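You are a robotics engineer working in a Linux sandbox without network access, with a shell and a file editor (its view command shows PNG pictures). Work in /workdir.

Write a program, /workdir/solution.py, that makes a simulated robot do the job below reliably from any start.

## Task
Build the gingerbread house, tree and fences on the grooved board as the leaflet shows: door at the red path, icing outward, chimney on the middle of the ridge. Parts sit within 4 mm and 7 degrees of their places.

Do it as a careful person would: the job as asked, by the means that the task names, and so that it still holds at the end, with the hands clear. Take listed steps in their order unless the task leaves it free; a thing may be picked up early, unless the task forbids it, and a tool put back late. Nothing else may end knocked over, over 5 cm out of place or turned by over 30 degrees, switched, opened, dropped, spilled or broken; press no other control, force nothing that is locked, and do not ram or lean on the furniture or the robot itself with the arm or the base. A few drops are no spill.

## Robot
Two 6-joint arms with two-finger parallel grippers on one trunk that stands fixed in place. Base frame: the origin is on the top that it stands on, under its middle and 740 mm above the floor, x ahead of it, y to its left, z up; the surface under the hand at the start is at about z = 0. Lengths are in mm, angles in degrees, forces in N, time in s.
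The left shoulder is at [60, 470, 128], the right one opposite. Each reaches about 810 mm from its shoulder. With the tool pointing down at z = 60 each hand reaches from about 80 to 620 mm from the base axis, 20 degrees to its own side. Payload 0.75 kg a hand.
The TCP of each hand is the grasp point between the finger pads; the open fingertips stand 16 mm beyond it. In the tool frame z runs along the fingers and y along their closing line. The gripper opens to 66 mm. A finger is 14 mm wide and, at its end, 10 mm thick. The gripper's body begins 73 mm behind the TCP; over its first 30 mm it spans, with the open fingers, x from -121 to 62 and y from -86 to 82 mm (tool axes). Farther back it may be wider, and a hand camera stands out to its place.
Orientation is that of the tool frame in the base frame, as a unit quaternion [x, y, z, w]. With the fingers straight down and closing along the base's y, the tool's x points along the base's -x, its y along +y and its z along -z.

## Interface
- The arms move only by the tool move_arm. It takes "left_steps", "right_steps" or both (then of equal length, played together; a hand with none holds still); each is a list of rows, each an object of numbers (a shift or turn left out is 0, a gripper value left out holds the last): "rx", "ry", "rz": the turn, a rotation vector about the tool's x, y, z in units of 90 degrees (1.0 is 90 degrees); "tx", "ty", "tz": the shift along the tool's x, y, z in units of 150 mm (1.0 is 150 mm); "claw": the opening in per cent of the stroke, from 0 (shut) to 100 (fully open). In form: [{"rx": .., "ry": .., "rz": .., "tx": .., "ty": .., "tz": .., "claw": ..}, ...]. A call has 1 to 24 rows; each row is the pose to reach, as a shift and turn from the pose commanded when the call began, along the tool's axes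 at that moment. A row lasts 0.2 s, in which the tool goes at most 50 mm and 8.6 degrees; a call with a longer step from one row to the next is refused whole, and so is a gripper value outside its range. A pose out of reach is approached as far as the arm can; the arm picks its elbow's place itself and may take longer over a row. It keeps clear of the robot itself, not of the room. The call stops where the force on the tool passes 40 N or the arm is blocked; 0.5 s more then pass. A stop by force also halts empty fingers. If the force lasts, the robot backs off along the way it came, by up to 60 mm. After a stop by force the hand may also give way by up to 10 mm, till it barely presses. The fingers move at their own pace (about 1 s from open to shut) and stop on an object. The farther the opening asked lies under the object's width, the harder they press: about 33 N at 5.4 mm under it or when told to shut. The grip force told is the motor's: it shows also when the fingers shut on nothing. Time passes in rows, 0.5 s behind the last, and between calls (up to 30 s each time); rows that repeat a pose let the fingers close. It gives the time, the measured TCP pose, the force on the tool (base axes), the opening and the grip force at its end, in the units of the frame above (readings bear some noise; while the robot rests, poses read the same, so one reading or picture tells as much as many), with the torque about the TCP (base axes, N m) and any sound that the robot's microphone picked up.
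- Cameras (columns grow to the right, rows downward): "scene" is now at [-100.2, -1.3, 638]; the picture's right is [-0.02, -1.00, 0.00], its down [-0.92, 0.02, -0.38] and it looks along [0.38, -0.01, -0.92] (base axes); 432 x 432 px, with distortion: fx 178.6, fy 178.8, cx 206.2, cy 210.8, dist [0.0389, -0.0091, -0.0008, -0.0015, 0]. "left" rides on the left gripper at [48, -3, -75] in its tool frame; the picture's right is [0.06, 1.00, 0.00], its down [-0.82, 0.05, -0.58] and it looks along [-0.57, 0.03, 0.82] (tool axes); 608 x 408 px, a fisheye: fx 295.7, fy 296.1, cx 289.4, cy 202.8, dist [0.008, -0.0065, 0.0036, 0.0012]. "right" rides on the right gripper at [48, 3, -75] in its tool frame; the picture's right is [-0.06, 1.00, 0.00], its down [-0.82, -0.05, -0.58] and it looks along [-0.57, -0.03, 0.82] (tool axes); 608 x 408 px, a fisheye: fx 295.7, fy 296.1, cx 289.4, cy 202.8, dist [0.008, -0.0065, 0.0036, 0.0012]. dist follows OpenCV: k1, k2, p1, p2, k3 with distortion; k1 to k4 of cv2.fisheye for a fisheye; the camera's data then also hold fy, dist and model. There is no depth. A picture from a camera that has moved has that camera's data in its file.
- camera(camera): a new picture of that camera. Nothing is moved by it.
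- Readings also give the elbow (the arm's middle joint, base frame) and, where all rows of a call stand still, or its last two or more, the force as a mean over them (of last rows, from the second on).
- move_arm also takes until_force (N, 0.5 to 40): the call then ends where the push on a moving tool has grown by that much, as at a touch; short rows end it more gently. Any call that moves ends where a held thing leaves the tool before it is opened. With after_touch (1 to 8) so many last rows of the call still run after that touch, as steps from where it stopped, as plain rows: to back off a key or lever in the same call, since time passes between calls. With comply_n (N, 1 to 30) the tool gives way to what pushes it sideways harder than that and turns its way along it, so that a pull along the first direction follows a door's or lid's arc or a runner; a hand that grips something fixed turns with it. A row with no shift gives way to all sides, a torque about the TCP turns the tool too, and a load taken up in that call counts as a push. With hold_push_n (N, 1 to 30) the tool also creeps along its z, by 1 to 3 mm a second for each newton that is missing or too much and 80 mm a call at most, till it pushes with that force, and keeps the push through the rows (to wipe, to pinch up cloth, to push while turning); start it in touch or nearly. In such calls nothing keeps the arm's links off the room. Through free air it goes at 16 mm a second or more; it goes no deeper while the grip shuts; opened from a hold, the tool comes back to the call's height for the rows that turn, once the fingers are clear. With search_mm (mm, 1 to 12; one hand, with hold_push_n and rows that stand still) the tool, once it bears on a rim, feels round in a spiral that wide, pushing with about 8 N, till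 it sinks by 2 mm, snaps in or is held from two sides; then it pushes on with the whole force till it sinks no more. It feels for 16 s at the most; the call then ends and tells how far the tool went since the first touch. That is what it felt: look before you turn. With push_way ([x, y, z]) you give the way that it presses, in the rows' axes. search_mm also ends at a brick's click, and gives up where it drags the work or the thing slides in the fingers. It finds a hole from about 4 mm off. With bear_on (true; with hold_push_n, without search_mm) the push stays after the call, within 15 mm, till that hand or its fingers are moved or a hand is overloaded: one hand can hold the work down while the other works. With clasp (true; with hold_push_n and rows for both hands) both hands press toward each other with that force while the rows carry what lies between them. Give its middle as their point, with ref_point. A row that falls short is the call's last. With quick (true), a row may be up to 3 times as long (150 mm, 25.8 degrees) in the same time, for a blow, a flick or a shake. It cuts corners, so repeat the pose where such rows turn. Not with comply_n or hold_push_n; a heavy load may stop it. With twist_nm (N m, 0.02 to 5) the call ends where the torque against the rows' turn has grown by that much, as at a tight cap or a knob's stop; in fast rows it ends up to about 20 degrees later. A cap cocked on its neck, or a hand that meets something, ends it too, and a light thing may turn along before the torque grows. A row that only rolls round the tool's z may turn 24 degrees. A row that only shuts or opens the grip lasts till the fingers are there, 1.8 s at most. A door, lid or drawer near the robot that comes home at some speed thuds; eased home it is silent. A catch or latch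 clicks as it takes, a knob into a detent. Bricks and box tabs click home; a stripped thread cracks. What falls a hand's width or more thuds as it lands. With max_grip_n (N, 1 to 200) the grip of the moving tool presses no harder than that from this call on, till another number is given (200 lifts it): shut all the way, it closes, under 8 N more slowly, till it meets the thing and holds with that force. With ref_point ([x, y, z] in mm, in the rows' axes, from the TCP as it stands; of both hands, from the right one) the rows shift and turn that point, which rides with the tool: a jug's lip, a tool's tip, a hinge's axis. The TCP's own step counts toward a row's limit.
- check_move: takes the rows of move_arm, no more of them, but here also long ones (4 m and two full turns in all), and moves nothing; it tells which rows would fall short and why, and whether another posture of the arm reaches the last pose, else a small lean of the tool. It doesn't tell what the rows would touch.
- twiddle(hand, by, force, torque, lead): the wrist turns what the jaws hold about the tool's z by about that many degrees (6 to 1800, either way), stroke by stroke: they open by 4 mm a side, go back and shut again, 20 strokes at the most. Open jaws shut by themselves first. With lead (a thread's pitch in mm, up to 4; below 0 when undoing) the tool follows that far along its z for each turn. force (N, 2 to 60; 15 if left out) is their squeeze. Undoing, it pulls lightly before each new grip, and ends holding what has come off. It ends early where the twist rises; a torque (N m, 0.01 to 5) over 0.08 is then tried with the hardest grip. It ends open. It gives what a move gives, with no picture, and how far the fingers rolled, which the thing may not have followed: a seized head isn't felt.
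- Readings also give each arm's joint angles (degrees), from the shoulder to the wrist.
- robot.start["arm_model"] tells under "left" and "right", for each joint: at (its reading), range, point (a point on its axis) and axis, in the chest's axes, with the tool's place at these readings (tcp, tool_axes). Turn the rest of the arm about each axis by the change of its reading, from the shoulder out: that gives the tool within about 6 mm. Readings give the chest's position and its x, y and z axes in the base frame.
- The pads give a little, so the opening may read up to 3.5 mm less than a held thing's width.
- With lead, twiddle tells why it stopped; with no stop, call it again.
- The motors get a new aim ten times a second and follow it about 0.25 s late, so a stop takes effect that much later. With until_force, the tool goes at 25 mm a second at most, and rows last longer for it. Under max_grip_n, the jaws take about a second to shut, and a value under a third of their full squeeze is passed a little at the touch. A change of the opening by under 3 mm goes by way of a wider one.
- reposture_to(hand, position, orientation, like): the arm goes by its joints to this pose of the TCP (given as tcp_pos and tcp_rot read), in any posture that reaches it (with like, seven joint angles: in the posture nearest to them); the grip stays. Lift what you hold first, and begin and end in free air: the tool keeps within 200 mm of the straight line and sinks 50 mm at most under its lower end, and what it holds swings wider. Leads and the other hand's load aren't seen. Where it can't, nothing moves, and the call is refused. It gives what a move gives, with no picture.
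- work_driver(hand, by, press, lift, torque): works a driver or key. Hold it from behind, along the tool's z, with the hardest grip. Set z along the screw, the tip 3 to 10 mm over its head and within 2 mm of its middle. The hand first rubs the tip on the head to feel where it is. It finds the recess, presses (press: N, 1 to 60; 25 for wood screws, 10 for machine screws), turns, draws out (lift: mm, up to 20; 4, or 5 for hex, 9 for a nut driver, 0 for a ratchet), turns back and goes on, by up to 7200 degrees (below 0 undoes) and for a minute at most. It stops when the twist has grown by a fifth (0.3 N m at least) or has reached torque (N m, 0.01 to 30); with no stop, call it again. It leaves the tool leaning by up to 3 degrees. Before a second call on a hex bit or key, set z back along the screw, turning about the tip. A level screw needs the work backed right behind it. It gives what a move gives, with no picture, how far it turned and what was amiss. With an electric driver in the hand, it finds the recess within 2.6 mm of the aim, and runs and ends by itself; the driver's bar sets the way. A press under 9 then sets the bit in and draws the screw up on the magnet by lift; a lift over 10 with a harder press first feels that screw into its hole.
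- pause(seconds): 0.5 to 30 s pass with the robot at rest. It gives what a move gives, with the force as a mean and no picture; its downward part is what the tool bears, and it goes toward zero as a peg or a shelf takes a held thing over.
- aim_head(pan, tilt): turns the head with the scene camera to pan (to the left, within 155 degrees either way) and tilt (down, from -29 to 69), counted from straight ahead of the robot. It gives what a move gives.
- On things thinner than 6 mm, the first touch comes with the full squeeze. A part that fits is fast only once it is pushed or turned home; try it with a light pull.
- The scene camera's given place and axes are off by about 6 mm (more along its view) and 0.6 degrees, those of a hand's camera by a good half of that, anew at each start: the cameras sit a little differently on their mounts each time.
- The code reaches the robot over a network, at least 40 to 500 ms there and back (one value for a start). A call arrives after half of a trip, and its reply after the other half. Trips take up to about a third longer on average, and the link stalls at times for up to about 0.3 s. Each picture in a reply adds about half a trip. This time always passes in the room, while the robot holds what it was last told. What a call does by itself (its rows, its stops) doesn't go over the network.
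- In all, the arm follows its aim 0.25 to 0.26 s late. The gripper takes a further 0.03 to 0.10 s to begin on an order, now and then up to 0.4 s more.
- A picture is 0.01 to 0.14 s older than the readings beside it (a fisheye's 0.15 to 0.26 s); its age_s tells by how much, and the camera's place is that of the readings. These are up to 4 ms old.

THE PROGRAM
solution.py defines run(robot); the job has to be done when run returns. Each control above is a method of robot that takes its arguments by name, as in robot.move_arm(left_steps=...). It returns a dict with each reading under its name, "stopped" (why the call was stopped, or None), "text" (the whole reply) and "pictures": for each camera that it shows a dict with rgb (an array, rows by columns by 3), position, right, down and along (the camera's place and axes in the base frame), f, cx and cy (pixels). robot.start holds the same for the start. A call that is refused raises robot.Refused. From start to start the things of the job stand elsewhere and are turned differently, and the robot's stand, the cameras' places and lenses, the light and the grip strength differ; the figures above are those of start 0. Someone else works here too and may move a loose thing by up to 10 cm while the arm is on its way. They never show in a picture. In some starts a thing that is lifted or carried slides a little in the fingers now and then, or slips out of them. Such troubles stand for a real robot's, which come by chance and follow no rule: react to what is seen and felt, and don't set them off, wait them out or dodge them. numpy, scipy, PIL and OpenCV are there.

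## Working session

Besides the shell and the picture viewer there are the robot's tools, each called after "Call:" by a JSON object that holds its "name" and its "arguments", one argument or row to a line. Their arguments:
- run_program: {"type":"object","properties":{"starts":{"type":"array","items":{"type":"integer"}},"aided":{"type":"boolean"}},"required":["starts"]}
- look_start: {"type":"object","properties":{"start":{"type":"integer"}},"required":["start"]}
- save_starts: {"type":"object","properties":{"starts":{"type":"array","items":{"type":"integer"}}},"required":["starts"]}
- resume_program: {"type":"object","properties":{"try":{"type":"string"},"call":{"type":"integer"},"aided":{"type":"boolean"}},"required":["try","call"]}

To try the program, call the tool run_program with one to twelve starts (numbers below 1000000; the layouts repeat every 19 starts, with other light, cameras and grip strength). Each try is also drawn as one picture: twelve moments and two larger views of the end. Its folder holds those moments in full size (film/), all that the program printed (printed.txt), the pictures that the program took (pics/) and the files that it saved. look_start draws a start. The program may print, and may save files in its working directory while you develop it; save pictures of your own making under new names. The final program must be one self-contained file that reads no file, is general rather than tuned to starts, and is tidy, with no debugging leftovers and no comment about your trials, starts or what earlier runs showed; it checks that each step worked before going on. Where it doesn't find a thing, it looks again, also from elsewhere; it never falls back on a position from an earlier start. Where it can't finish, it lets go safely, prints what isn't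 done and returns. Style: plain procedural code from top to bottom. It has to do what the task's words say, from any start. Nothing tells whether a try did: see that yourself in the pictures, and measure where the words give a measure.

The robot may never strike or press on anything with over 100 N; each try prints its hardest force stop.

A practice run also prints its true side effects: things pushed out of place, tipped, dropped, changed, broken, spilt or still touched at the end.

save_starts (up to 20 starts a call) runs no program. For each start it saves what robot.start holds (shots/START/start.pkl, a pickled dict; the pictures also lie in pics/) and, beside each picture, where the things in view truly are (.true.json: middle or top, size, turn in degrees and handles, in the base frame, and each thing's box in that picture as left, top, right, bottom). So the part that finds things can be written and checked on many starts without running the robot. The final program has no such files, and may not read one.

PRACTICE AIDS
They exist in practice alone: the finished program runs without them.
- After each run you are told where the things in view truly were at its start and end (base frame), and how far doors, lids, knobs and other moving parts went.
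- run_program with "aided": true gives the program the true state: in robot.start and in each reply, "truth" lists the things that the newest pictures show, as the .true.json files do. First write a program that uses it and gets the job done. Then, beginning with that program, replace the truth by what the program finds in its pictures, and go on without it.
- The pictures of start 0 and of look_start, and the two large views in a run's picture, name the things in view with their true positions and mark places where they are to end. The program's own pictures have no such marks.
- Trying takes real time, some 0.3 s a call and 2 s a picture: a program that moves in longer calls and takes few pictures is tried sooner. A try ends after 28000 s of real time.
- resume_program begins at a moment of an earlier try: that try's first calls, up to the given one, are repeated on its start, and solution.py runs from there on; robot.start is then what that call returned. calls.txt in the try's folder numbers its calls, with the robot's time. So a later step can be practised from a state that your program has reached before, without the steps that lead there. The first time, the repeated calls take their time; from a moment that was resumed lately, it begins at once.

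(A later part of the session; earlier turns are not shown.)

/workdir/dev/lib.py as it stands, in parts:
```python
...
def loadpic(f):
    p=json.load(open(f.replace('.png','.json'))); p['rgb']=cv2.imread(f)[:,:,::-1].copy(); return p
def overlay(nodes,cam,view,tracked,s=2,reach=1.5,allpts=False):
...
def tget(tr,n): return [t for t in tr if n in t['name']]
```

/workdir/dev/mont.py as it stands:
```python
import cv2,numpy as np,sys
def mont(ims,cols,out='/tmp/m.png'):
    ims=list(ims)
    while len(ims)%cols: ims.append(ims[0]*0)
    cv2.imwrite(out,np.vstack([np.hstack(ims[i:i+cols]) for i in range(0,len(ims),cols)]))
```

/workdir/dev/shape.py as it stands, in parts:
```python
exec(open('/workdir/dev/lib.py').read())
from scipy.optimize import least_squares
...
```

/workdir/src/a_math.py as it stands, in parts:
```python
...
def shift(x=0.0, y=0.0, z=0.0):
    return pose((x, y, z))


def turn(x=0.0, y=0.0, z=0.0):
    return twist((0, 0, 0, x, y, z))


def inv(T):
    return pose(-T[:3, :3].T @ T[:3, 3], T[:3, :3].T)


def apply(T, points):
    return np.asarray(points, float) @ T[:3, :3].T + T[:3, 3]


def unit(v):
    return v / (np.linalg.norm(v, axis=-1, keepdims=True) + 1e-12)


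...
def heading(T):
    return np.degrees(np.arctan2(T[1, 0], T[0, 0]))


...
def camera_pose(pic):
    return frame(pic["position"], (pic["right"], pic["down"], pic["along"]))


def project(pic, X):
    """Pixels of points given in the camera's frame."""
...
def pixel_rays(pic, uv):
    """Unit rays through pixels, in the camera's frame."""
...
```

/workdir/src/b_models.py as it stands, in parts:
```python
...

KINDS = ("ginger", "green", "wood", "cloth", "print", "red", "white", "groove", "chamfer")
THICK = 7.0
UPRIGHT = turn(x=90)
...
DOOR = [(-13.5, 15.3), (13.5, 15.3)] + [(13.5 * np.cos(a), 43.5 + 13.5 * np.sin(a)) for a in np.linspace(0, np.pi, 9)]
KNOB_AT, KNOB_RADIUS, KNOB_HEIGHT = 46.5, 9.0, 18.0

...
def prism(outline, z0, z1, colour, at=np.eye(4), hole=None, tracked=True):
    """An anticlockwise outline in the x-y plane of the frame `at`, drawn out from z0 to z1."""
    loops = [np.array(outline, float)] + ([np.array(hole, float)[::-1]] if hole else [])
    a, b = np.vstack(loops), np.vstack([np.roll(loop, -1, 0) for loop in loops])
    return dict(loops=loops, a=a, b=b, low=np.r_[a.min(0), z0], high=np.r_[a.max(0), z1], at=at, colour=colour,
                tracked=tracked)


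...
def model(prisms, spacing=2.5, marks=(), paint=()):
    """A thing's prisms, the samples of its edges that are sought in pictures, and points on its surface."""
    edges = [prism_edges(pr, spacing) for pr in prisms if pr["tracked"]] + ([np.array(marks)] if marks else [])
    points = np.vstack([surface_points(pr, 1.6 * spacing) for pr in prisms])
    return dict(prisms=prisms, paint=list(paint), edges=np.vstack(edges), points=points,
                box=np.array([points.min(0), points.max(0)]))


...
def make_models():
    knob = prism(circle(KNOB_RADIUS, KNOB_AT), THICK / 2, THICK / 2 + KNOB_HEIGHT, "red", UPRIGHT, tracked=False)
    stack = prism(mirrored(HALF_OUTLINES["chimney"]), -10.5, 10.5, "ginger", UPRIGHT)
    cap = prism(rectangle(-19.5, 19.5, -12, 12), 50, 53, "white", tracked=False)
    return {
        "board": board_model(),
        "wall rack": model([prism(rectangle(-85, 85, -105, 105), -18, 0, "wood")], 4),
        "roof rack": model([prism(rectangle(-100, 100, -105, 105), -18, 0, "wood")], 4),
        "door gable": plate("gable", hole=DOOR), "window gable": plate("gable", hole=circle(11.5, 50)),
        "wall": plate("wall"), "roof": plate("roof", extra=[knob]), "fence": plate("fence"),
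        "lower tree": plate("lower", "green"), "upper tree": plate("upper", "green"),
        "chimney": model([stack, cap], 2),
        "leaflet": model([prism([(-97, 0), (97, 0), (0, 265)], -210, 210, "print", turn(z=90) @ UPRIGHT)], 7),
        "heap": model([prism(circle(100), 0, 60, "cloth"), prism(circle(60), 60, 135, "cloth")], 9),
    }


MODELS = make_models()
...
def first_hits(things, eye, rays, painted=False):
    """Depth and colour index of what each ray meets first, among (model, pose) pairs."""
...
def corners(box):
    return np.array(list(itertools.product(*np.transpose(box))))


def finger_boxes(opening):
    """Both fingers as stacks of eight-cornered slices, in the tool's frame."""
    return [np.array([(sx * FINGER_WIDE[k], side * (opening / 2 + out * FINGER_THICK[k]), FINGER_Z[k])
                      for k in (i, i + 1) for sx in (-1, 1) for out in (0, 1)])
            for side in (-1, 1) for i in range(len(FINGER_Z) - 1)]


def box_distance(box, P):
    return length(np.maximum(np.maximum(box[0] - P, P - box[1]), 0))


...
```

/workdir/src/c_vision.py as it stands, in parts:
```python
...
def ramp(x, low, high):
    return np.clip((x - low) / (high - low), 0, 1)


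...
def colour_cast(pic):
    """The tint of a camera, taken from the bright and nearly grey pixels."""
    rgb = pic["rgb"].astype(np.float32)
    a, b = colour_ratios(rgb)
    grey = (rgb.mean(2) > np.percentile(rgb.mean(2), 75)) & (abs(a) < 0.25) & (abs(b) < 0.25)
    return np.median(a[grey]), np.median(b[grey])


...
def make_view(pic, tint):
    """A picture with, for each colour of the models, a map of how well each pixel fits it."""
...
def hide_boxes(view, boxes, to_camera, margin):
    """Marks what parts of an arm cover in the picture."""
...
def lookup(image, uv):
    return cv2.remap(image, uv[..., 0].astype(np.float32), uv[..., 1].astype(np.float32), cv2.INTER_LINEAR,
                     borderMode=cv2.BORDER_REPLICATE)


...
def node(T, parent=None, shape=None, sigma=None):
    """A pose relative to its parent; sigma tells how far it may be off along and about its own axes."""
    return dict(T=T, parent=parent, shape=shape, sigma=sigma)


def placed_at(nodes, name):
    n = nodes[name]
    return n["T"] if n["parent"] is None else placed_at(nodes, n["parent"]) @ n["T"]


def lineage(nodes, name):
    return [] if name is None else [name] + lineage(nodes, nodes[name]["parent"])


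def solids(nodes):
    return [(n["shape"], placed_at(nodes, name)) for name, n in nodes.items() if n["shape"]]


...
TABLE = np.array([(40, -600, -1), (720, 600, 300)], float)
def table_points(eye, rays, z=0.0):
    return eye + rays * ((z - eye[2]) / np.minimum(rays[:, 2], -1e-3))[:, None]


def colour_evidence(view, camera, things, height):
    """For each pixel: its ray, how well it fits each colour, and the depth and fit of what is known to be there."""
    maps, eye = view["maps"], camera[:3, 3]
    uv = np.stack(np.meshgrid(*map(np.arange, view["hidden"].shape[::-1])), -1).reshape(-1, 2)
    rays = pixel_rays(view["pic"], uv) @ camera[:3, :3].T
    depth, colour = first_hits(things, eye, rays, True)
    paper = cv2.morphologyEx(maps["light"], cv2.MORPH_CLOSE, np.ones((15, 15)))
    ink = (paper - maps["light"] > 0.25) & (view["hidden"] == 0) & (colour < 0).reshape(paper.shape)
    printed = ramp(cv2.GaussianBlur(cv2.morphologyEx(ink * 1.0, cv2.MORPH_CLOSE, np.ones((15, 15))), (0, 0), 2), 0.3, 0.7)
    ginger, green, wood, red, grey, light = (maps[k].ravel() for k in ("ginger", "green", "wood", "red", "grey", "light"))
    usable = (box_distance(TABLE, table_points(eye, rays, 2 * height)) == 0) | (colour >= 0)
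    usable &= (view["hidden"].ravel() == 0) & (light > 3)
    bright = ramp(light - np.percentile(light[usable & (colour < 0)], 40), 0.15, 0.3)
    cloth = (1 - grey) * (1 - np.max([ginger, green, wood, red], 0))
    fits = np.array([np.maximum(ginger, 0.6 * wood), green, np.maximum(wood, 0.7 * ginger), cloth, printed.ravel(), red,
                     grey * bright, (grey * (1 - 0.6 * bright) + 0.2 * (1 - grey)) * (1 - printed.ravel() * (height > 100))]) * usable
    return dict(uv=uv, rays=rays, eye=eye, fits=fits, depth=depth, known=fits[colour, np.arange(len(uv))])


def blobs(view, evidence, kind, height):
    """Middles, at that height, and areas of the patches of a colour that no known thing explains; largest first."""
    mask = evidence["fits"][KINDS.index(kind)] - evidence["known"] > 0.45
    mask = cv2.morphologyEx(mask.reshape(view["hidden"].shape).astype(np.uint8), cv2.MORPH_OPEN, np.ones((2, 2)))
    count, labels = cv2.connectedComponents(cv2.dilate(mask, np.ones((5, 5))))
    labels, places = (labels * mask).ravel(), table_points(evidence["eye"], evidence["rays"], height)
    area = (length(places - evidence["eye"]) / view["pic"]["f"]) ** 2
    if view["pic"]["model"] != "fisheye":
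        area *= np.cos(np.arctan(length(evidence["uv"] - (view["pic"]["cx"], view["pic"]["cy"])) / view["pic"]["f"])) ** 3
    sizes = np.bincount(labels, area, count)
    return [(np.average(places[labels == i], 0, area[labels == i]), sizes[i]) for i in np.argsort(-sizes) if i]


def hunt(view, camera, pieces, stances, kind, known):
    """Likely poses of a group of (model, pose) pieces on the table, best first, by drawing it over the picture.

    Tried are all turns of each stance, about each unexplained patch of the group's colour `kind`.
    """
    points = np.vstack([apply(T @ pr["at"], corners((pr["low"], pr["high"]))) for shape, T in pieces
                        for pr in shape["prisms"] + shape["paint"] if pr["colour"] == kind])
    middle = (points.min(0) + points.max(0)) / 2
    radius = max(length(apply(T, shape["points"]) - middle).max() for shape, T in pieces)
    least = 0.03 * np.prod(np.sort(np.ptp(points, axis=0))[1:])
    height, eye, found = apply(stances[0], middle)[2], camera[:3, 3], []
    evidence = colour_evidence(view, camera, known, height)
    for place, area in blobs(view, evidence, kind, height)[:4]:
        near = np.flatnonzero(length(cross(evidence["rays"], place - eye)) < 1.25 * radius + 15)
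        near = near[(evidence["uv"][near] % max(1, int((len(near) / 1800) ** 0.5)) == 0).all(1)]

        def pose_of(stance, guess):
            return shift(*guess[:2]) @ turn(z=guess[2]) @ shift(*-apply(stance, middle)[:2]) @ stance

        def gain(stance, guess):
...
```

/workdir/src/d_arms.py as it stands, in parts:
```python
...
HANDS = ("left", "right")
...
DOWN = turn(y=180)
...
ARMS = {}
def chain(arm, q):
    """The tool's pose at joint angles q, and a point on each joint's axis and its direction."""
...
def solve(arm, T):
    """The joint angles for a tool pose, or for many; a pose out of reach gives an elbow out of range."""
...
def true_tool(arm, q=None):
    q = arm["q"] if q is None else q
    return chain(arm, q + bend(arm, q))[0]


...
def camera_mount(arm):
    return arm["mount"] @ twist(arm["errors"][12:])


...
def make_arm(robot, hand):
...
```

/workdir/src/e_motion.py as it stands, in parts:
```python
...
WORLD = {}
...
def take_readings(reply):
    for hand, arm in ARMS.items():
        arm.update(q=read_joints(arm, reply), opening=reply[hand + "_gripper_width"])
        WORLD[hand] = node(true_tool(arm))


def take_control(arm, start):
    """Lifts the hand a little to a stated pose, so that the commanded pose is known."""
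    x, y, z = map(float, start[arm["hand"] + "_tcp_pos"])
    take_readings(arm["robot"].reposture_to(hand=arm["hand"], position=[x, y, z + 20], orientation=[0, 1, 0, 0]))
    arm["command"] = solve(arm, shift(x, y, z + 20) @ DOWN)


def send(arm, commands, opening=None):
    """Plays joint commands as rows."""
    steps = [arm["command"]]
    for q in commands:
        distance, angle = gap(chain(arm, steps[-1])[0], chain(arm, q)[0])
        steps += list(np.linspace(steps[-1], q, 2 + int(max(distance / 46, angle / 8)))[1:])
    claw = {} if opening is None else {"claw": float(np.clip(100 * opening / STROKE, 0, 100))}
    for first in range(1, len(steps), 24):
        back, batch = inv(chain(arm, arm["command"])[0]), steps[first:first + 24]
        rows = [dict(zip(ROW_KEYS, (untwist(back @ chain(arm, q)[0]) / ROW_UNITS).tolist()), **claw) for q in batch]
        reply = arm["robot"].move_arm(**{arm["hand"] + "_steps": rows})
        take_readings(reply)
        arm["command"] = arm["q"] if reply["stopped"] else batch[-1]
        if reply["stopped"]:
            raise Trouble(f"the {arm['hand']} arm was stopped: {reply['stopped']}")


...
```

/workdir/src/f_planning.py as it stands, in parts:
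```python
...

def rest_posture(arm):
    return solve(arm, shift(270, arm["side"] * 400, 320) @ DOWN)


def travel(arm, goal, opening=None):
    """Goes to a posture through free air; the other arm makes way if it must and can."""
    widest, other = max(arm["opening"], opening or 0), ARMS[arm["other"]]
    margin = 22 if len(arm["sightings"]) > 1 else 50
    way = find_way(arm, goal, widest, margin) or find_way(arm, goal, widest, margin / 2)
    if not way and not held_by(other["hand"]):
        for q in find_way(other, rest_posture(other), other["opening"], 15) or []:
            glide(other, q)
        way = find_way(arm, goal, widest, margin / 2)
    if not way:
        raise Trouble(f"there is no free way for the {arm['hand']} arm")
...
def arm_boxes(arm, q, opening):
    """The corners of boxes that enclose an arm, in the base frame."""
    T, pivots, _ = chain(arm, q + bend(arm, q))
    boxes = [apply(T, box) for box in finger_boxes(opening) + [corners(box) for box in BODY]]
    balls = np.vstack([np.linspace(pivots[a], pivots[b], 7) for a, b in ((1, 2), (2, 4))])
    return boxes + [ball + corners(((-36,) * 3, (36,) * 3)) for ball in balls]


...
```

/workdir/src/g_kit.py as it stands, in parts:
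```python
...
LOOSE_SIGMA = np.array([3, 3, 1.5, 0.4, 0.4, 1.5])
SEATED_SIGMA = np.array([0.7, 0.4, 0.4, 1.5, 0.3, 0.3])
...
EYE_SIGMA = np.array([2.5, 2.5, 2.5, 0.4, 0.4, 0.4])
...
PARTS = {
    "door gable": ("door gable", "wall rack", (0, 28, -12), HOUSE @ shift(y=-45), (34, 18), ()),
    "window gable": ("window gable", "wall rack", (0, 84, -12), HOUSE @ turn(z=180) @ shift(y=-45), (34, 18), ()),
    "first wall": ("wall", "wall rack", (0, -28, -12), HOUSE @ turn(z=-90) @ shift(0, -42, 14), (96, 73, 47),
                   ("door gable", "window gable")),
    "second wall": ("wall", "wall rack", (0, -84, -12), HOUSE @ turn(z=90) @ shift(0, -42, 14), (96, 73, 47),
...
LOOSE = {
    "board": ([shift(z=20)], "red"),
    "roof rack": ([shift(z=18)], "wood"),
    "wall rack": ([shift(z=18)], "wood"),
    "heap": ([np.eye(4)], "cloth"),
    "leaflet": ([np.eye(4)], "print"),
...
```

Call:
{"name": "run_program", "arguments": {
  "starts": [21,25,30,33,36],
  "aided": true
}}

```text
start 21: the program ran to its end; ended at 10 s after 5 calls; force stops 0; side effects: none; picture: runs/010_start21/film.png
truly, at the start (base frame, mm): grooved white board middle [305.0, -3.0, 10.0], turned 32.0 degrees; gingerbread gable with the door middle [388.0, 277.0, 76.0], turned -81.0 degrees; gingerbread gable with the window middle [443.0, 286.0, 76.0], turned -81.0 degrees; gingerbread side wall middle [277.0, 259.0, 34.0], turned -81.0 degrees; gingerbread roof panel middle [387.0, -262.0, 53.0], turned -90.0 degrees; gingerbread fence middle [286.0, -240.0, 31.0], turned -90.0 degrees; gingerbread side wall middle [333.0, 268.0, 34.0], turned -81.0 degrees; gingerbread roof panel middle [449.0, -262.0, 53.0], turned -90.0 degrees; gingerbread fence middle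 [286.0, -340.0, 31.0], turned -90.0 degrees; lower half of the tree middle [336.0, -240.0, 41.0], turned -90.0 degrees; upper half of the tree middle [336.0, -340.0, 53.0], turned -90.0 degrees; gingerbread chimney middle [480.0, -434.0, 27.0], turned 137.0 degrees; wall rack middle [360.0, 272.0, 9.0], turned -81.0 degrees; roof rack middle [370.0, -290.0, 9.0], turned -90.0 degrees; green staff t-shirt middle [607.0, 143.0, 44.0]; gingerbread house leaflet middle [638.0, -260.0, 133.0], turned -93.0 degrees
truly, at the end (base frame, mm): grooved white board middle [305.0, -3.0, 10.0], turned 32.0 degrees; gingerbread gable with the door middle [388.0, 277.0, 76.0], turned -81.0 degrees; gingerbread gable with the window middle [443.0, 286.0, 76.0], turned -81.0 degrees; gingerbread side wall middle [277.0, 259.0, 34.0], turned -81.0 degrees; gingerbread roof panel middle [387.0, -262.0, 53.0], turned -90.0 degrees; gingerbread fence middle [286.0, -240.0, 31.0], turned -90.0 degrees; gingerbread side wall middle [333.0, 268.0, 34.0], turned -81.0 degrees; gingerbread roof panel middle [449.0, -262.0, 53.0], turned -90.0 degrees; gingerbread fence middle [286.0, -340.0, 31.0], turned -90.0 degrees; lower half of the tree middle [336.0, -240.0, 41.0], turned -90.0 degrees; upper half of the tree middle [336.0, -340.0, 53.0], turned -90.0 degrees; gingerbread chimney middle [480.0, -434.0, 27.0], turned 137.0 degrees; roof rack middle [370.0, -290.0, 9.0], turned -90.0 degrees; wall rack middle [360.0, 272.0, 9.0], turned -81.0 degrees; gingerbread house leaflet middle [638.0, -260.0, 133.0], turned -93.0 degrees

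start 25: the program ran to its end; ended at 9 s after 5 calls; force stops 0; side effects: none; picture: runs/010_start25/film.png
truly, at the start (base frame, mm): grooved white board middle [302.0, -41.0, 10.0], turned -173.0 degrees; gingerbread gable with the door middle [343.0, 217.0, 76.0], turned -78.0 degrees; gingerbread gable with the window middle [397.0, 228.0, 76.0], turned -78.0 degrees; gingerbread side wall middle [233.0, 193.0, 34.0], turned -78.0 degrees; gingerbread roof panel middle [345.0, -285.0, 53.0], turned -91.0 degrees; gingerbread fence middle [244.0, -261.0, 31.0], turned -91.0 degrees; gingerbread side wall middle [288.0, 205.0, 34.0], turned -78.0 degrees; gingerbread roof panel middle [407.0, -286.0, 53.0], turned -91.0 degrees; gingerbread fence middle [242.0, -361.0, 31.0], turned -91.0 degrees; lower half of the tree middle [294.0, -262.0, 41.0], turned -91.0 degrees; upper half of the tree middle [292.0, -362.0, 53.0], turned -91.0 degrees; gingerbread chimney middle [405.0, -462.0, 27.0], turned -158.0 degrees; wall rack middle [315.0, 211.0, 9.0], turned -78.0 degrees; green staff t-shirt middle [557.0, 92.0, 44.0]; roof rack middle [327.0, -312.0, 9.0], turned -91.0 degrees; gingerbread house leaflet middle [583.0, -274.0, 133.0], turned -90.0 degrees
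truly, at the end (base frame, mm): grooved white board middle [302.0, -41.0, 10.0], turned -173.0 degrees; gingerbread gable with the door middle [343.0, 217.0, 76.0], turned -78.0 degrees; gingerbread gable with the window middle [397.0, 228.0, 76.0], turned -78.0 degrees; gingerbread side wall middle [233.0, 193.0, 34.0], turned -78.0 degrees; gingerbread roof panel middle [345.0, -285.0, 53.0], turned -91.0 degrees; gingerbread fence middle [244.0, -261.0, 31.0], turned -91.0 degrees; gingerbread side wall middle [288.0, 205.0, 34.0], turned -78.0 degrees; gingerbread roof panel middle [407.0, -286.0, 53.0], turned -91.0 degrees; gingerbread fence middle [242.0, -361.0, 31.0], turned -91.0 degrees; lower half of the tree middle [294.0, -262.0, 41.0], turned -91.0 degrees; upper half of the tree middle [292.0, -362.0, 53.0], turned -91.0 degrees; gingerbread chimney middle [405.0, -462.0, 27.0], turned -158.0 degrees; roof rack middle [327.0, -312.0, 9.0], turned -91.0 degrees; wall rack middle [315.0, 211.0, 9.0], turned -78.0 degrees; gingerbread house leaflet middle [583.0, -274.0, 133.0], turned -90.0 degrees

start 30: the program crashed; ended at 1 s after 2 calls; force stops 0; side effects: none; picture: runs/010_start30/film.png
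truly, at the start (base frame, mm): grooved white board middle [207.0, 8.0, 10.0], turned 84.0 degrees; gingerbread gable with the door middle [294.0, 263.0, 76.0], turned -90.0 degrees; gingerbread gable with the window middle [350.0, 262.0, 76.0], turned -90.0 degrees; gingerbread side wall middle [182.0, 263.0, 34.0], turned -90.0 degrees; gingerbread roof panel middle [287.0, -262.0, 53.0], turned -90.0 degrees; gingerbread fence middle [186.0, -240.0, 31.0], turned -90.0 degrees; gingerbread side wall middle [238.0, 263.0, 34.0], turned -90.0 degrees; gingerbread roof panel middle [349.0, -262.0, 53.0], turned -90.0 degrees; gingerbread fence middle [186.0, -340.0, 31.0], turned -90.0 degrees; lower half of the tree middle [236.0, -240.0, 41.0], turned -90.0 degrees; upper half of the tree middle [236.0, -340.0, 53.0], turned -90.0 degrees; gingerbread chimney middle [406.0, -375.0, 27.0], turned 25.0 degrees; wall rack middle [266.0, 263.0, 9.0], turned -90.0 degrees; green staff t-shirt middle [507.0, 143.0, 44.0]; gingerbread house leaflet middle [544.0, -262.0, 133.0], turned -89.0 degrees; roof rack middle [270.0, -290.0, 9.0], turned -90.0 degrees
truly, at the end (base frame, mm): grooved white board middle [207.0, 8.0, 10.0], turned 84.0 degrees; gingerbread gable with the door middle [294.0, 263.0, 76.0], turned -90.0 degrees; gingerbread gable with the window middle [350.0, 262.0, 76.0], turned -90.0 degrees; gingerbread side wall middle [182.0, 263.0, 34.0], turned -90.0 degrees; gingerbread roof panel middle [287.0, -262.0, 53.0], turned -90.0 degrees; gingerbread fence middle [186.0, -240.0, 31.0], turned -90.0 degrees; gingerbread side wall middle [238.0, 263.0, 34.0], turned -90.0 degrees; gingerbread roof panel middle [349.0, -262.0, 53.0], turned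 -90.0 degrees; gingerbread fence middle [186.0, -340.0, 31.0], turned -90.0 degrees; lower half of the tree middle [236.0, -240.0, 41.0], turned -90.0 degrees; upper half of the tree middle [236.0, -340.0, 53.0], turned -90.0 degrees; gingerbread chimney middle [406.0, -375.0, 27.0], turned 25.0 degrees; wall rack middle [266.0, 263.0, 9.0], turned -90.0 degrees; green staff t-shirt middle [507.0, 143.0, 44.0]; gingerbread house leaflet middle [544.0, -262.0, 133.0], turned -89.0 degrees; roof rack middle [270.0, -290.0, 9.0], turned -90.0 degrees
Traceback (most recent call last):
  File "solution.py", line 1254, in run
    for a in ARMS.values(): take_control(a,robot.start)
                            ~~~~~~~~~~~~^^^^^^^^^^^^^^^
  File "solution.py", line 757, in take_control
    take_readings(arm["robot"].reposture_to(hand=arm["hand"], position=[x, y, z + 20], orientation=[0, 1, 0, 0]))
                  ~~~~~~~~~~~~~~~~~~~~~~~~~^^^^^^^^^^^^^^^^^^^^^^^^^^^^^^^^^^^^^^^^^^^^^^^^^^^^^^^^^^^^^^^^^^^^^
Refused: it found no way there; nothing moved

start 33: the program ran to its end; ended at 9 s after 5 calls; force stops 0; side effects: none; picture: runs/010_start33/film.png
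truly, at the start (base frame, mm): grooved white board middle [334.0, -37.0, 10.0], turned 7.0 degrees; gingerbread gable with the door middle [388.0, 268.0, 76.0], turned -72.0 degrees; gingerbread gable with the window middle [441.0, 285.0, 76.0], turned -72.0 degrees; gingerbread side wall middle [281.0, 232.0, 34.0], turned -72.0 degrees; gingerbread roof panel middle [387.0, -262.0, 53.0], turned -90.0 degrees; gingerbread fence middle [286.0, -240.0, 31.0], turned -90.0 degrees; gingerbread side wall middle [335.0, 250.0, 34.0], turned -72.0 degrees; gingerbread roof panel middle [449.0, -262.0, 53.0], turned -90.0 degrees; gingerbread fence middle [286.0, -340.0, 31.0], turned -90.0 degrees; lower half of the tree middle [336.0, -240.0, 41.0], turned -90.0 degrees; upper half of the tree middle [336.0, -340.0, 53.0], turned -90.0 degrees; gingerbread chimney middle [457.0, -444.0, 27.0], turned -44.0 degrees; wall rack middle [361.0, 259.0, 9.0], turned -72.0 degrees; roof rack middle [370.0, -290.0, 9.0], turned -90.0 degrees; green staff t-shirt middle [607.0, 143.0, 44.0]; gingerbread house leaflet middle [638.0, -247.0, 133.0], turned -88.0 degrees
truly, at the end (base frame, mm): grooved white board middle [334.0, -37.0, 10.0], turned 7.0 degrees; gingerbread gable with the door middle [388.0, 268.0, 76.0], turned -72.0 degrees; gingerbread gable with the window middle [441.0, 285.0, 76.0], turned -72.0 degrees; gingerbread side wall middle [281.0, 232.0, 34.0], turned -72.0 degrees; gingerbread roof panel middle [387.0, -262.0, 53.0], turned -90.0 degrees; gingerbread fence middle [286.0, -240.0, 31.0], turned -90.0 degrees; gingerbread side wall middle [335.0, 250.0, 34.0], turned -72.0 degrees; gingerbread roof panel middle [449.0, -262.0, 53.0], turned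 -90.0 degrees; gingerbread fence middle [286.0, -340.0, 31.0], turned -90.0 degrees; lower half of the tree middle [336.0, -240.0, 41.0], turned -90.0 degrees; upper half of the tree middle [336.0, -340.0, 53.0], turned -90.0 degrees; gingerbread chimney middle [457.0, -444.0, 27.0], turned -44.0 degrees; roof rack middle [370.0, -290.0, 9.0], turned -90.0 degrees; wall rack middle [361.0, 259.0, 9.0], turned -72.0 degrees

start 36: the program ran to its end; ended at 8 s after 5 calls; force stops 0; side effects: none; picture: runs/010_start36/film.png
truly, at the start (base frame, mm): grooved white board middle [207.0, -13.0, 10.0], turned -79.0 degrees; gingerbread gable with the door middle [240.0, 263.0, 76.0], turned -98.0 degrees; gingerbread gable with the window middle [295.0, 256.0, 76.0], turned -98.0 degrees; gingerbread side wall middle [129.0, 279.0, 34.0], turned -98.0 degrees; gingerbread roof panel middle [237.0, -262.0, 53.0], turned -90.0 degrees; gingerbread fence middle [136.0, -240.0, 31.0], turned -90.0 degrees; gingerbread side wall middle [184.0, 271.0, 34.0], turned -98.0 degrees; gingerbread roof panel middle [299.0, -262.0, 53.0], turned -90.0 degrees; gingerbread fence middle [136.0, -340.0, 31.0], turned -90.0 degrees; lower half of the tree middle [186.0, -240.0, 41.0], turned -90.0 degrees; upper half of the tree middle [186.0, -340.0, 53.0], turned -90.0 degrees; gingerbread chimney middle [363.0, -395.0, 27.0], turned -168.0 degrees; green staff t-shirt middle [457.0, 143.0, 44.0]; wall rack middle [212.0, 267.0, 9.0], turned -98.0 degrees; roof rack middle [220.0, -290.0, 9.0], turned -90.0 degrees; gingerbread house leaflet middle [505.0, -275.0, 133.0], turned -90.0 degrees
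truly, at the end (base frame, mm): grooved white board middle [207.0, -13.0, 10.0], turned -79.0 degrees; gingerbread gable with the door middle [240.0, 263.0, 76.0], turned -98.0 degrees; gingerbread gable with the window middle [295.0, 256.0, 76.0], turned -98.0 degrees; gingerbread side wall middle [129.0, 279.0, 34.0], turned -98.0 degrees; gingerbread roof panel middle [237.0, -262.0, 53.0], turned -90.0 degrees; gingerbread fence middle [136.0, -240.0, 31.0], turned -90.0 degrees; gingerbread side wall middle [184.0, 271.0, 34.0], turned -98.0 degrees; gingerbread roof panel middle [299.0, -262.0, 53.0], turned -90.0 degrees; gingerbread fence middle [136.0, -340.0, 31.0], turned -90.0 degrees; lower half of the tree middle [186.0, -240.0, 41.0], turned -90.0 degrees; upper half of the tree middle [186.0, -340.0, 53.0], turned -90.0 degrees; gingerbread chimney middle [363.0, -395.0, 27.0], turned -168.0 degrees; roof rack middle [220.0, -290.0, 9.0], turned -90.0 degrees; wall rack middle [212.0, 267.0, 9.0], turned -98.0 degrees; gingerbread house leaflet middle [505.0, -275.0, 133.0], turned -90.0 degrees; green staff t-shirt middle [457.0, 143.0, 44.0]
```

```bash
cd /workdir && python3 - <<'EOF'
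s=open('src/e_motion.py').read()
i=s.index('def take_control'); j=s.index('def send')
s=s[:i]+'''def rest_posture(arm):
    return solve(arm, shift(270, arm["side"] * 400, 320) @ DOWN)


def take_control(arm):
    """Moves the hand a little to a stated pose, so that the commanded pose is known."""
    q = arm["q"] + 2 * unit(rest_posture(arm) - arm["q"])
    T = chain(arm, q)[0]
    take_readings(arm["robot"].reposture_to(hand=arm["hand"], position=T[:3, 3].tolist(), like=np.insert(q, 2, 0).tolist(),
                                            orientation=Rotation.from_matrix(T[:3, :3]).as_quat().tolist()))
    arm["command"] = q


'''+s[j:]
open('src/e_motion.py','w').write(s)
s=open('src/f_planning.py').read()
s=s.replace('''def rest_posture(arm):
    return solve(arm, shift(270, arm["side"] * 400, 320) @ DOWN)


''','')
open('src/f_planning.py','w').write(s)
EOF
cat > src/h_looking.py <<'EOF'
# ---------------------------------------------------------------- looking

SCENE = {}


def family(name):
    """A thing and all that stands on it."""
    return [other for other, n in WORLD.items() if n["shape"] and name in lineage(WORLD, other)]


def set_down(name, T):
    """The nodes that make a thing stand loose at T."""
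    spot = shift(*T[:2, 3])
    return {name + " spot": node(spot, sigma=LOOSE_SIGMA), name: node(inv(spot) @ T, name + " spot", WORLD[name]["shape"])}


def take_view(source):
    """A new picture of the scene's camera or a hand's, in which the arms are masked out."""
    own = ARMS.get(source)
    pic = SCENE["robot"].camera(camera=source)["pictures"][source]
    view = make_view(pic, (own or SCENE)["tint"])
    WORLD[source + " eye"] = node(camera_mount(own), source) if own else node(camera_pose(pic), sigma=3 * EYE_SIGMA)
    for arm in ARMS.values():
        if arm is own:
            hide_boxes(view, finger_boxes(arm["opening"]), inv(camera_mount(arm)), 7)
        else:
            hide_boxes(view, arm_boxes(arm, arm["q"], arm["opening"]), inv(placed_at(WORLD, source + " eye")), 5)
    return {source + " eye": view}


def likely_places(name, views):
    """Where a loose thing may stand, going by the colours in one picture; best first."""
    (eye, view), members = *views.items(), family(name)
    pieces = [(WORLD[m]["shape"], inv(placed_at(WORLD, name)) @ placed_at(WORLD, m)) for m in members]
    known = solids({**WORLD, **{m: dict(WORLD[m], shape=None) for m in members}})
    return [T for gain, T in hunt(view, placed_at(WORLD, eye), pieces, *LOOSE[name], known) if gain > 0.03]
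EOF
cat > /tmp/c.py <<'EOF'
exec(open('/workdir/dev/lib.py').read())
class FR:
    def camera(self,camera): return dict(pictures={camera:self.pic})
ims=[]
for f in sorted(glob.glob('runs/010*/log.pkl')):
    d=pickle.load(open(f,'rb')); r=FR(); r.start=d['start']; r.pic=d['pic']; WORLD.clear()
    for h in HANDS: ARMS[h]=make_arm(r,h)
    take_readings(r.start)
    for h,a in ARMS.items(): a['q']=d['q'][h]; WORLD[h]=node(true_tool(a))
    SCENE.update(robot=r,tint=colour_cast(r.start['pictures']['scene']))
    for n in LOOSE: WORLD[n]=node(shift(z=-5000),None,MODELS[n])
    for n,(m,rack,at,*_) in PARTS.items():
        if rack: WORLD[n]=node(shift(*at),rack,MODELS[m],SEATED_SIGMA)
    v=take_view('scene'); print(f)
    for n in LOOSE:
        t0=time.time()
        members=family(n); pieces = [(WORLD[m]["shape"], inv(placed_at(WORLD, n)) @ placed_at(WORLD, m)) for m in members]
        known = solids({**WORLD, **{m: dict(WORLD[m], shape=None) for m in members}})
        res=hunt(v['scene eye'],placed_at(WORLD,'scene eye'),pieces,*LOOSE[n],known)
        t=tget(d['truth'],{'heap':'shirt'}.get(n,n))
        if res:
            g,T=res[0]; WORLD.update(set_down(n,T)); print('  ',n,'%.2f'%g,T[:3,3].round(),'%.0f'%heading(T),'true',[(x['centre'],x.get('yaw')) for x in t],'%.1fs'%(time.time()-t0),['%.2f'%g for g,T in res[1:5]])
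        else: print('  ',n,'none')
    ev=colour_evidence(v['scene eye'],placed_at(WORLD,'scene eye'),solids({**WORLD,'leaflet':dict(WORLD['leaflet'],shape=None)}),132)
    im=overlay(WORLD,'scene eye',v['scene eye'],['leaflet','heap','chimney'],s=1,allpts=True)[::-1,::-1]
    ims+=[np.vstack([im[:280],np.repeat((ev['fits'][4].reshape(432,432,1)*255).astype('u1'),3,2)[:280]])]
cv2.imwrite('/tmp/m.png',np.hstack(ims))
EOF
OMP_NUM_THREADS=1 python3 /tmp/c.py
```

```text
runs/010_start21/log.pkl
   board 0.07 [315.   2.  20.] 32 true [([305.0, -3.0, 10.0], 32.0)] 2.3s ['0.07', '0.07', '0.01', '0.01']
   roof rack 0.15 [ 380. -289.   18.] -91 true [([370.0, -290.0, 9.0], -90.0)] 3.2s ['0.15', '0.15', '0.06', '0.05']
   wall rack 0.12 [366. 272.  18.] -79 true [([360.0, 272.0, 9.0], -81.0)] 2.0s ['0.11', '0.11']
   heap 0.24 [618. 151.   0.] 11 true [] 2.1s ['0.24', '0.24']
   leaflet 0.19 [ 654. -275.    0.] 65 true [([638.0, -260.0, 133.0], -93.0)] 2.0s ['0.19', '0.19', '0.13', '0.13']
   chimney 0.05 [ 488. -431.    0.] 139 true [([480.0, -434.0, 27.0], 137.0)] 1.9s ['0.05', '0.04', '0.02', '0.02']
runs/010_start25/log.pkl
   board 0.07 [317. -41.  20.] -172 true [([302.0, -41.0, 10.0], -173.0)] 2.5s ['0.06', '0.06', '0.02', '0.01']
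   roof rack 0.15 [ 345. -318.   18.] -91 true [([327.0, -312.0, 9.0], -91.0)] 3.4s ['0.15', '0.15', '0.06', '0.05']
   wall rack 0.14 [327. 207.  18.] -78 true [([315.0, 211.0, 9.0], -78.0)] 1.6s ['0.11', '0.11']
   heap 0.24 [572.  97.   0.] -1 true [] 1.8s ['0.24', '0.24']
   leaflet 0.16 [ 643. -263.    0.] 35 true [([583.0, -274.0, 133.0], -90.0)] 1.6s ['0.16', '0.16', '0.08', '0.08']
   chimney 0.07 [ 419. -465.    0.] 23 true [([405.0, -462.0, 27.0], -158.0)] 1.7s ['0.07', '0.07', '0.03', '0.03']
runs/010_start33/log.pkl
   board 0.06 [348. -32.  20.] 8 true [([334.0, -37.0, 10.0], 7.0)] 2.4s ['0.06', '0.06', '0.01', '0.01']
   roof rack 0.16 [ 384. -289.   18.] -90 true [([370.0, -290.0, 9.0], -90.0)] 2.8s ['0.16', '0.16', '0.06', '0.06']
   wall rack 0.15 [373. 267.  18.] -72 true [([361.0, 259.0, 9.0], -72.0)] 1.6s ['0.12', '0.12']
   heap 0.25 [633. 154.   0.] 6 true [] 1.6s ['0.25', '0.25']
   leaflet 0.19 [ 650. -264.    0.] 64 true [] 1.1s ['0.19', '0.19']
   chimney 0.05 [ 470. -444.    0.] 138 true [([457.0, -444.0, 27.0], -44.0)] 1.4s ['0.03', '0.03', '-0.00', '-0.00']
runs/010_start36/log.pkl
   board 0.06 [212. -10.  20.] -79 true [([207.0, -13.0, 10.0], -79.0)] 2.3s ['0.06', '0.06', '0.04', '0.03']
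   roof rack 0.15 [ 225. -296.   18.] -90 true [([220.0, -290.0, 9.0], -90.0)] 2.8s ['0.15', '0.15', '0.08', '0.07']
   wall rack 0.14 [220. 274.  18.] -98 true [([212.0, 267.0, 9.0], -98.0)] 1.6s ['0.14', '0.12']
   heap 0.26 [472. 146.   0.] 3 true [([457.0, 143.0, 44.0], None)] 1.8s ['0.26', '0.26']
   leaflet 0.17 [ 539. -290.    0.] 68 true [([505.0, -275.0, 133.0], -90.0)] 1.4s ['0.17', '0.17', '0.00', '0.00']
   chimney 0.11 [ 370. -403.    0.] 12 true [([363.0, -395.0, 27.0], -168.0)] 1.8s ['0.11', '0.11', '0.07', '0.07']
```

View /tmp/m.png

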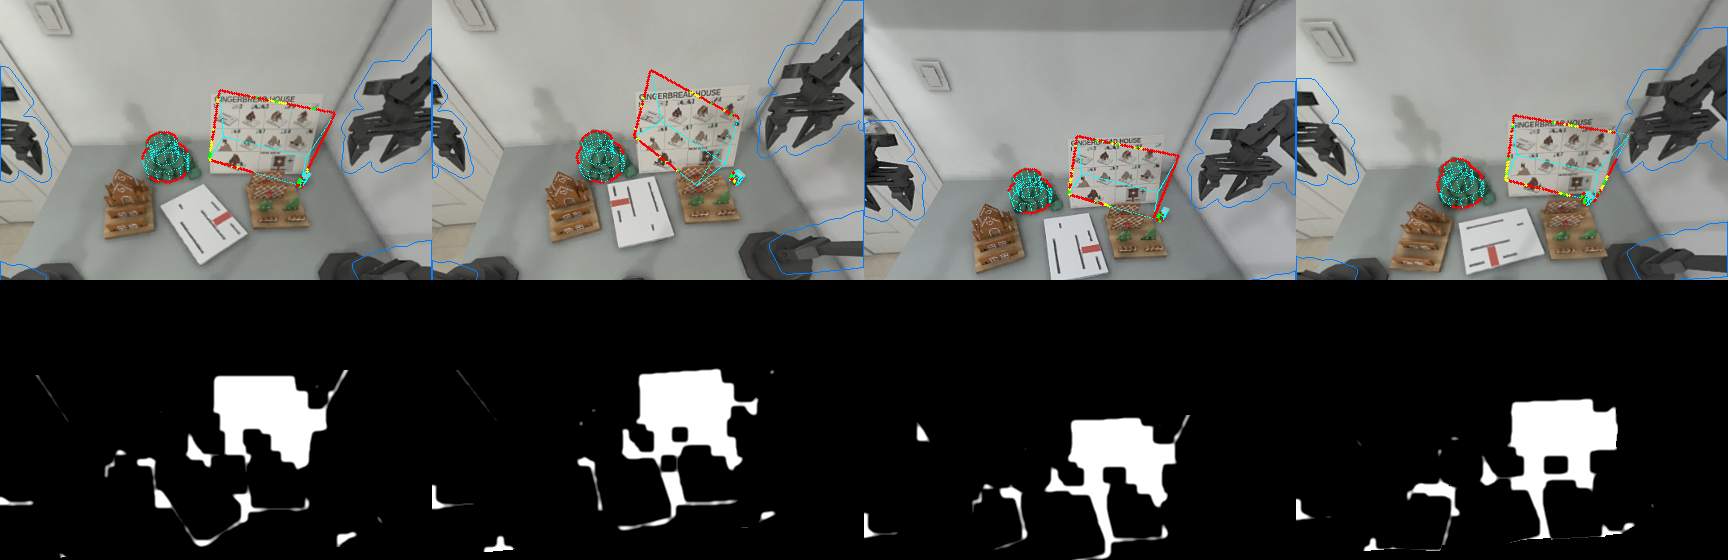

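```bash
cd /workdir && python3 - <<'EOF'
exec(open('/workdir/dev/lib.py').read())
p=loadpic('runs/009_start0/pics/006_scene.png'); C=camera_pose(p)
T=shift(548,-319,0)@turn(z=-91)@shift(y=-97)@turn(x=-np.degrees(np.arctan(97/265)))
x,z=np.meshgrid(np.arange(-240,240,.6),np.arange(310,-30,-.6))
uv=project(p,apply(inv(C)@T,np.stack([x,0*x,z],-1)))
im=lookup(p['rgb'][:,:,::-1].copy(),uv)
for k in range(-200,201,50): cv2.line(im,(int((k+240)/.6),0),(int((k+240)/.6),12),(0,0,255)); 
for k in range(0,301,50): cv2.line(im,(0,int((310-k)/.6)),(12,int((310-k)/.6)),(0,0,255))
cv2.imwrite('/tmp/m.png',im)
EOF
```

```text
(no output)
```

View /tmp/m.png

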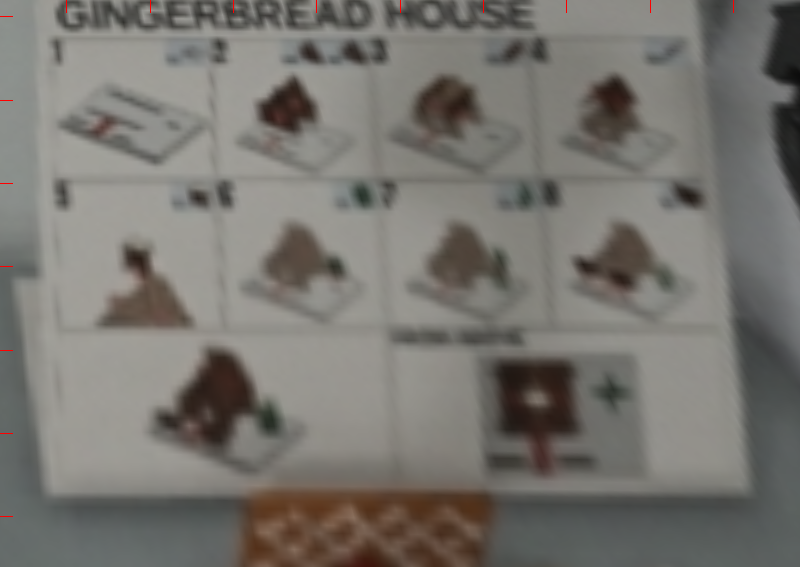

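```bash
cd /workdir && python3 - <<'EOF'
s=open('src/b_models.py').read()
s=s.replace('"red", "white", "groove", "chamfer")','"red", "white", "groove", "chamfer", "plain")')
s=s.replace('''model([prism([(-97, 0), (97, 0), (0, 265)], -210, 210, "print", turn(z=90) @ UPRIGHT)], 7),''','''model([prism([(-97, 0), (97, 0), (37, 265)], -210, 210, "plain", turn(z=90) @ UPRIGHT)], 7,
                         paint=[prism(PRINTED, 0, 1, "print", shift(y=-97) @ turn(x=63.2))]),''')
s=s.replace('KNOB_AT, KNOB_RADIUS','PRINTED = [(-150, 20), (150, 20), (175, 130), (195, 265), (100, 265), (100, 290), (-200, 290), (-200, 150)]\nKNOB_AT, KNOB_RADIUS')
open('src/b_models.py','w').write(s)
s=open('src/c_vision.py').read()
i=s.index('def colour_evidence'); j=s.index('def blobs')
s=s[:i]+'''def printed_map(view, taken):
    """Where dark specks lie close together, away from what is known."""
    light, brush = view["maps"]["light"], np.ones((15, 15))
    ink = (cv2.morphologyEx(light, cv2.MORPH_CLOSE, brush) - light > 0.25) & (cv2.dilate(taken, np.ones((9, 9))) == 0)
    return cv2.morphologyEx(cv2.morphologyEx(ink * 1.0, cv2.MORPH_CLOSE, brush), cv2.MORPH_OPEN, brush)


def colour_evidence(view, camera, things, kind, height):
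    """For each pixel: its ray, how well it fits each colour, and the depth and fit of what is known to be there."""
    eye, size, fits = camera[:3, 3], view["hidden"].shape, {k: image.ravel() for k, image in view["maps"].items()}
    uv = np.stack(np.meshgrid(*map(np.arange, size[::-1])), -1).reshape(-1, 2)
    rays = pixel_rays(view["pic"], uv) @ camera[:3, :3].T
    depth, colour = first_hits(things, eye, rays, True)
    usable = (box_distance(TABLE, table_points(eye, rays, 2 * height)) == 0) | (colour >= 0)
    usable &= (view["hidden"].ravel() == 0) & (fits["light"] > 3)
    grey, bright = fits["grey"], ramp(fits["light"] - np.percentile(fits["light"][usable & (colour < 0)], 40), 0.15, 0.3)
    fits.update(cloth=(1 - grey) * (1 - np.max([fits[k] for k in ("ginger", "green", "wood", "red")], 0)),
                ginger=np.maximum(fits["ginger"], 0.6 * fits["wood"]), wood=np.maximum(fits["wood"], 0.7 * fits["ginger"]),
                white=grey * bright, plain=grey * (1 - bright) + 0.2 * (1 - grey))
    if kind == "print":
        printed = printed_map(view, view["hidden"] | (colour >= 0).reshape(size)).ravel()
        fits.update({"print": printed, "plain": 0.8 * (1 - printed)})
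    fits = np.array([fits.get(k, fits["plain"]) for k in KINDS]) * usable
    return dict(uv=uv, rays=rays, eye=eye, fits=fits, depth=depth, known=fits[colour, np.arange(len(uv))])


'''+s[j:]
s=s.replace("colour_evidence(view, camera, known, height)","colour_evidence(view, camera, known, kind, height)")
s=s.replace('''    points = np.vstack([apply(T @ pr["at"], corners((pr["low"], pr["high"]))) for shape, T in pieces''','''    points = np.vstack([apply(T @ pr["at"], corners((pr["low"], pr["high"]))) for shape, T in pieces''')
open('src/c_vision.py','w').write(s)
EOF
sed -i "s/,132)/,'print',132)/" /tmp/c.py; OMP_NUM_THREADS=1 python3 /tmp/c.py | grep -v "rack\|heap"
```

```text
runs/010_start21/log.pkl
   board 0.11 [315.   2.  20.] 32 true [([305.0, -3.0, 10.0], 32.0)] 2.0s ['0.11', '0.11', '0.04', '0.03']
   leaflet 0.14 [ 684. -267.    0.] -93 true [([638.0, -260.0, 133.0], -93.0)] 1.3s ['0.14', '0.14']
   chimney 0.07 [ 488. -432.    0.] 140 true [([480.0, -434.0, 27.0], 137.0)] 1.4s ['0.07', '0.02', '0.02', '0.01']
runs/010_start25/log.pkl
   board 0.11 [314. -46.  20.] -174 true [([302.0, -41.0, 10.0], -173.0)] 1.9s ['0.11', '0.11', '0.05', '0.04']
   leaflet 0.15 [ 620. -274.    0.] -91 true [([583.0, -274.0, 133.0], -90.0)] 1.1s ['0.15', '0.15']
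   chimney 0.09 [ 421. -465.    0.] 26 true [([405.0, -462.0, 27.0], -158.0)] 1.3s ['0.09', '0.09', '0.05', '0.05']
runs/010_start33/log.pkl
   board 0.10 [354. -35.  20.] 7 true [([334.0, -37.0, 10.0], 7.0)] 2.0s ['0.10', '0.10', '0.10', '0.03']
   leaflet 0.16 [ 670. -257.    0.] -94 true [] 1.2s ['0.16', '0.16']
   chimney 0.06 [ 469. -443.    0.] 141 true [([457.0, -444.0, 27.0], -44.0)] 1.3s ['0.06', '0.06', '0.01', '0.00']
runs/010_start36/log.pkl
   board 0.10 [212. -10.  20.] -79 true [([207.0, -13.0, 10.0], -79.0)] 2.2s ['0.10', '0.09', '0.07', '0.07']
   leaflet 0.14 [ 524. -279.    0.] -93 true [([505.0, -275.0, 133.0], -90.0)] 1.1s ['0.14', '0.14']
   chimney 0.10 [ 370. -404.    0.] -177 true [([363.0, -395.0, 27.0], -168.0)] 1.3s ['0.10', '0.10', '0.05', '0.05']
```

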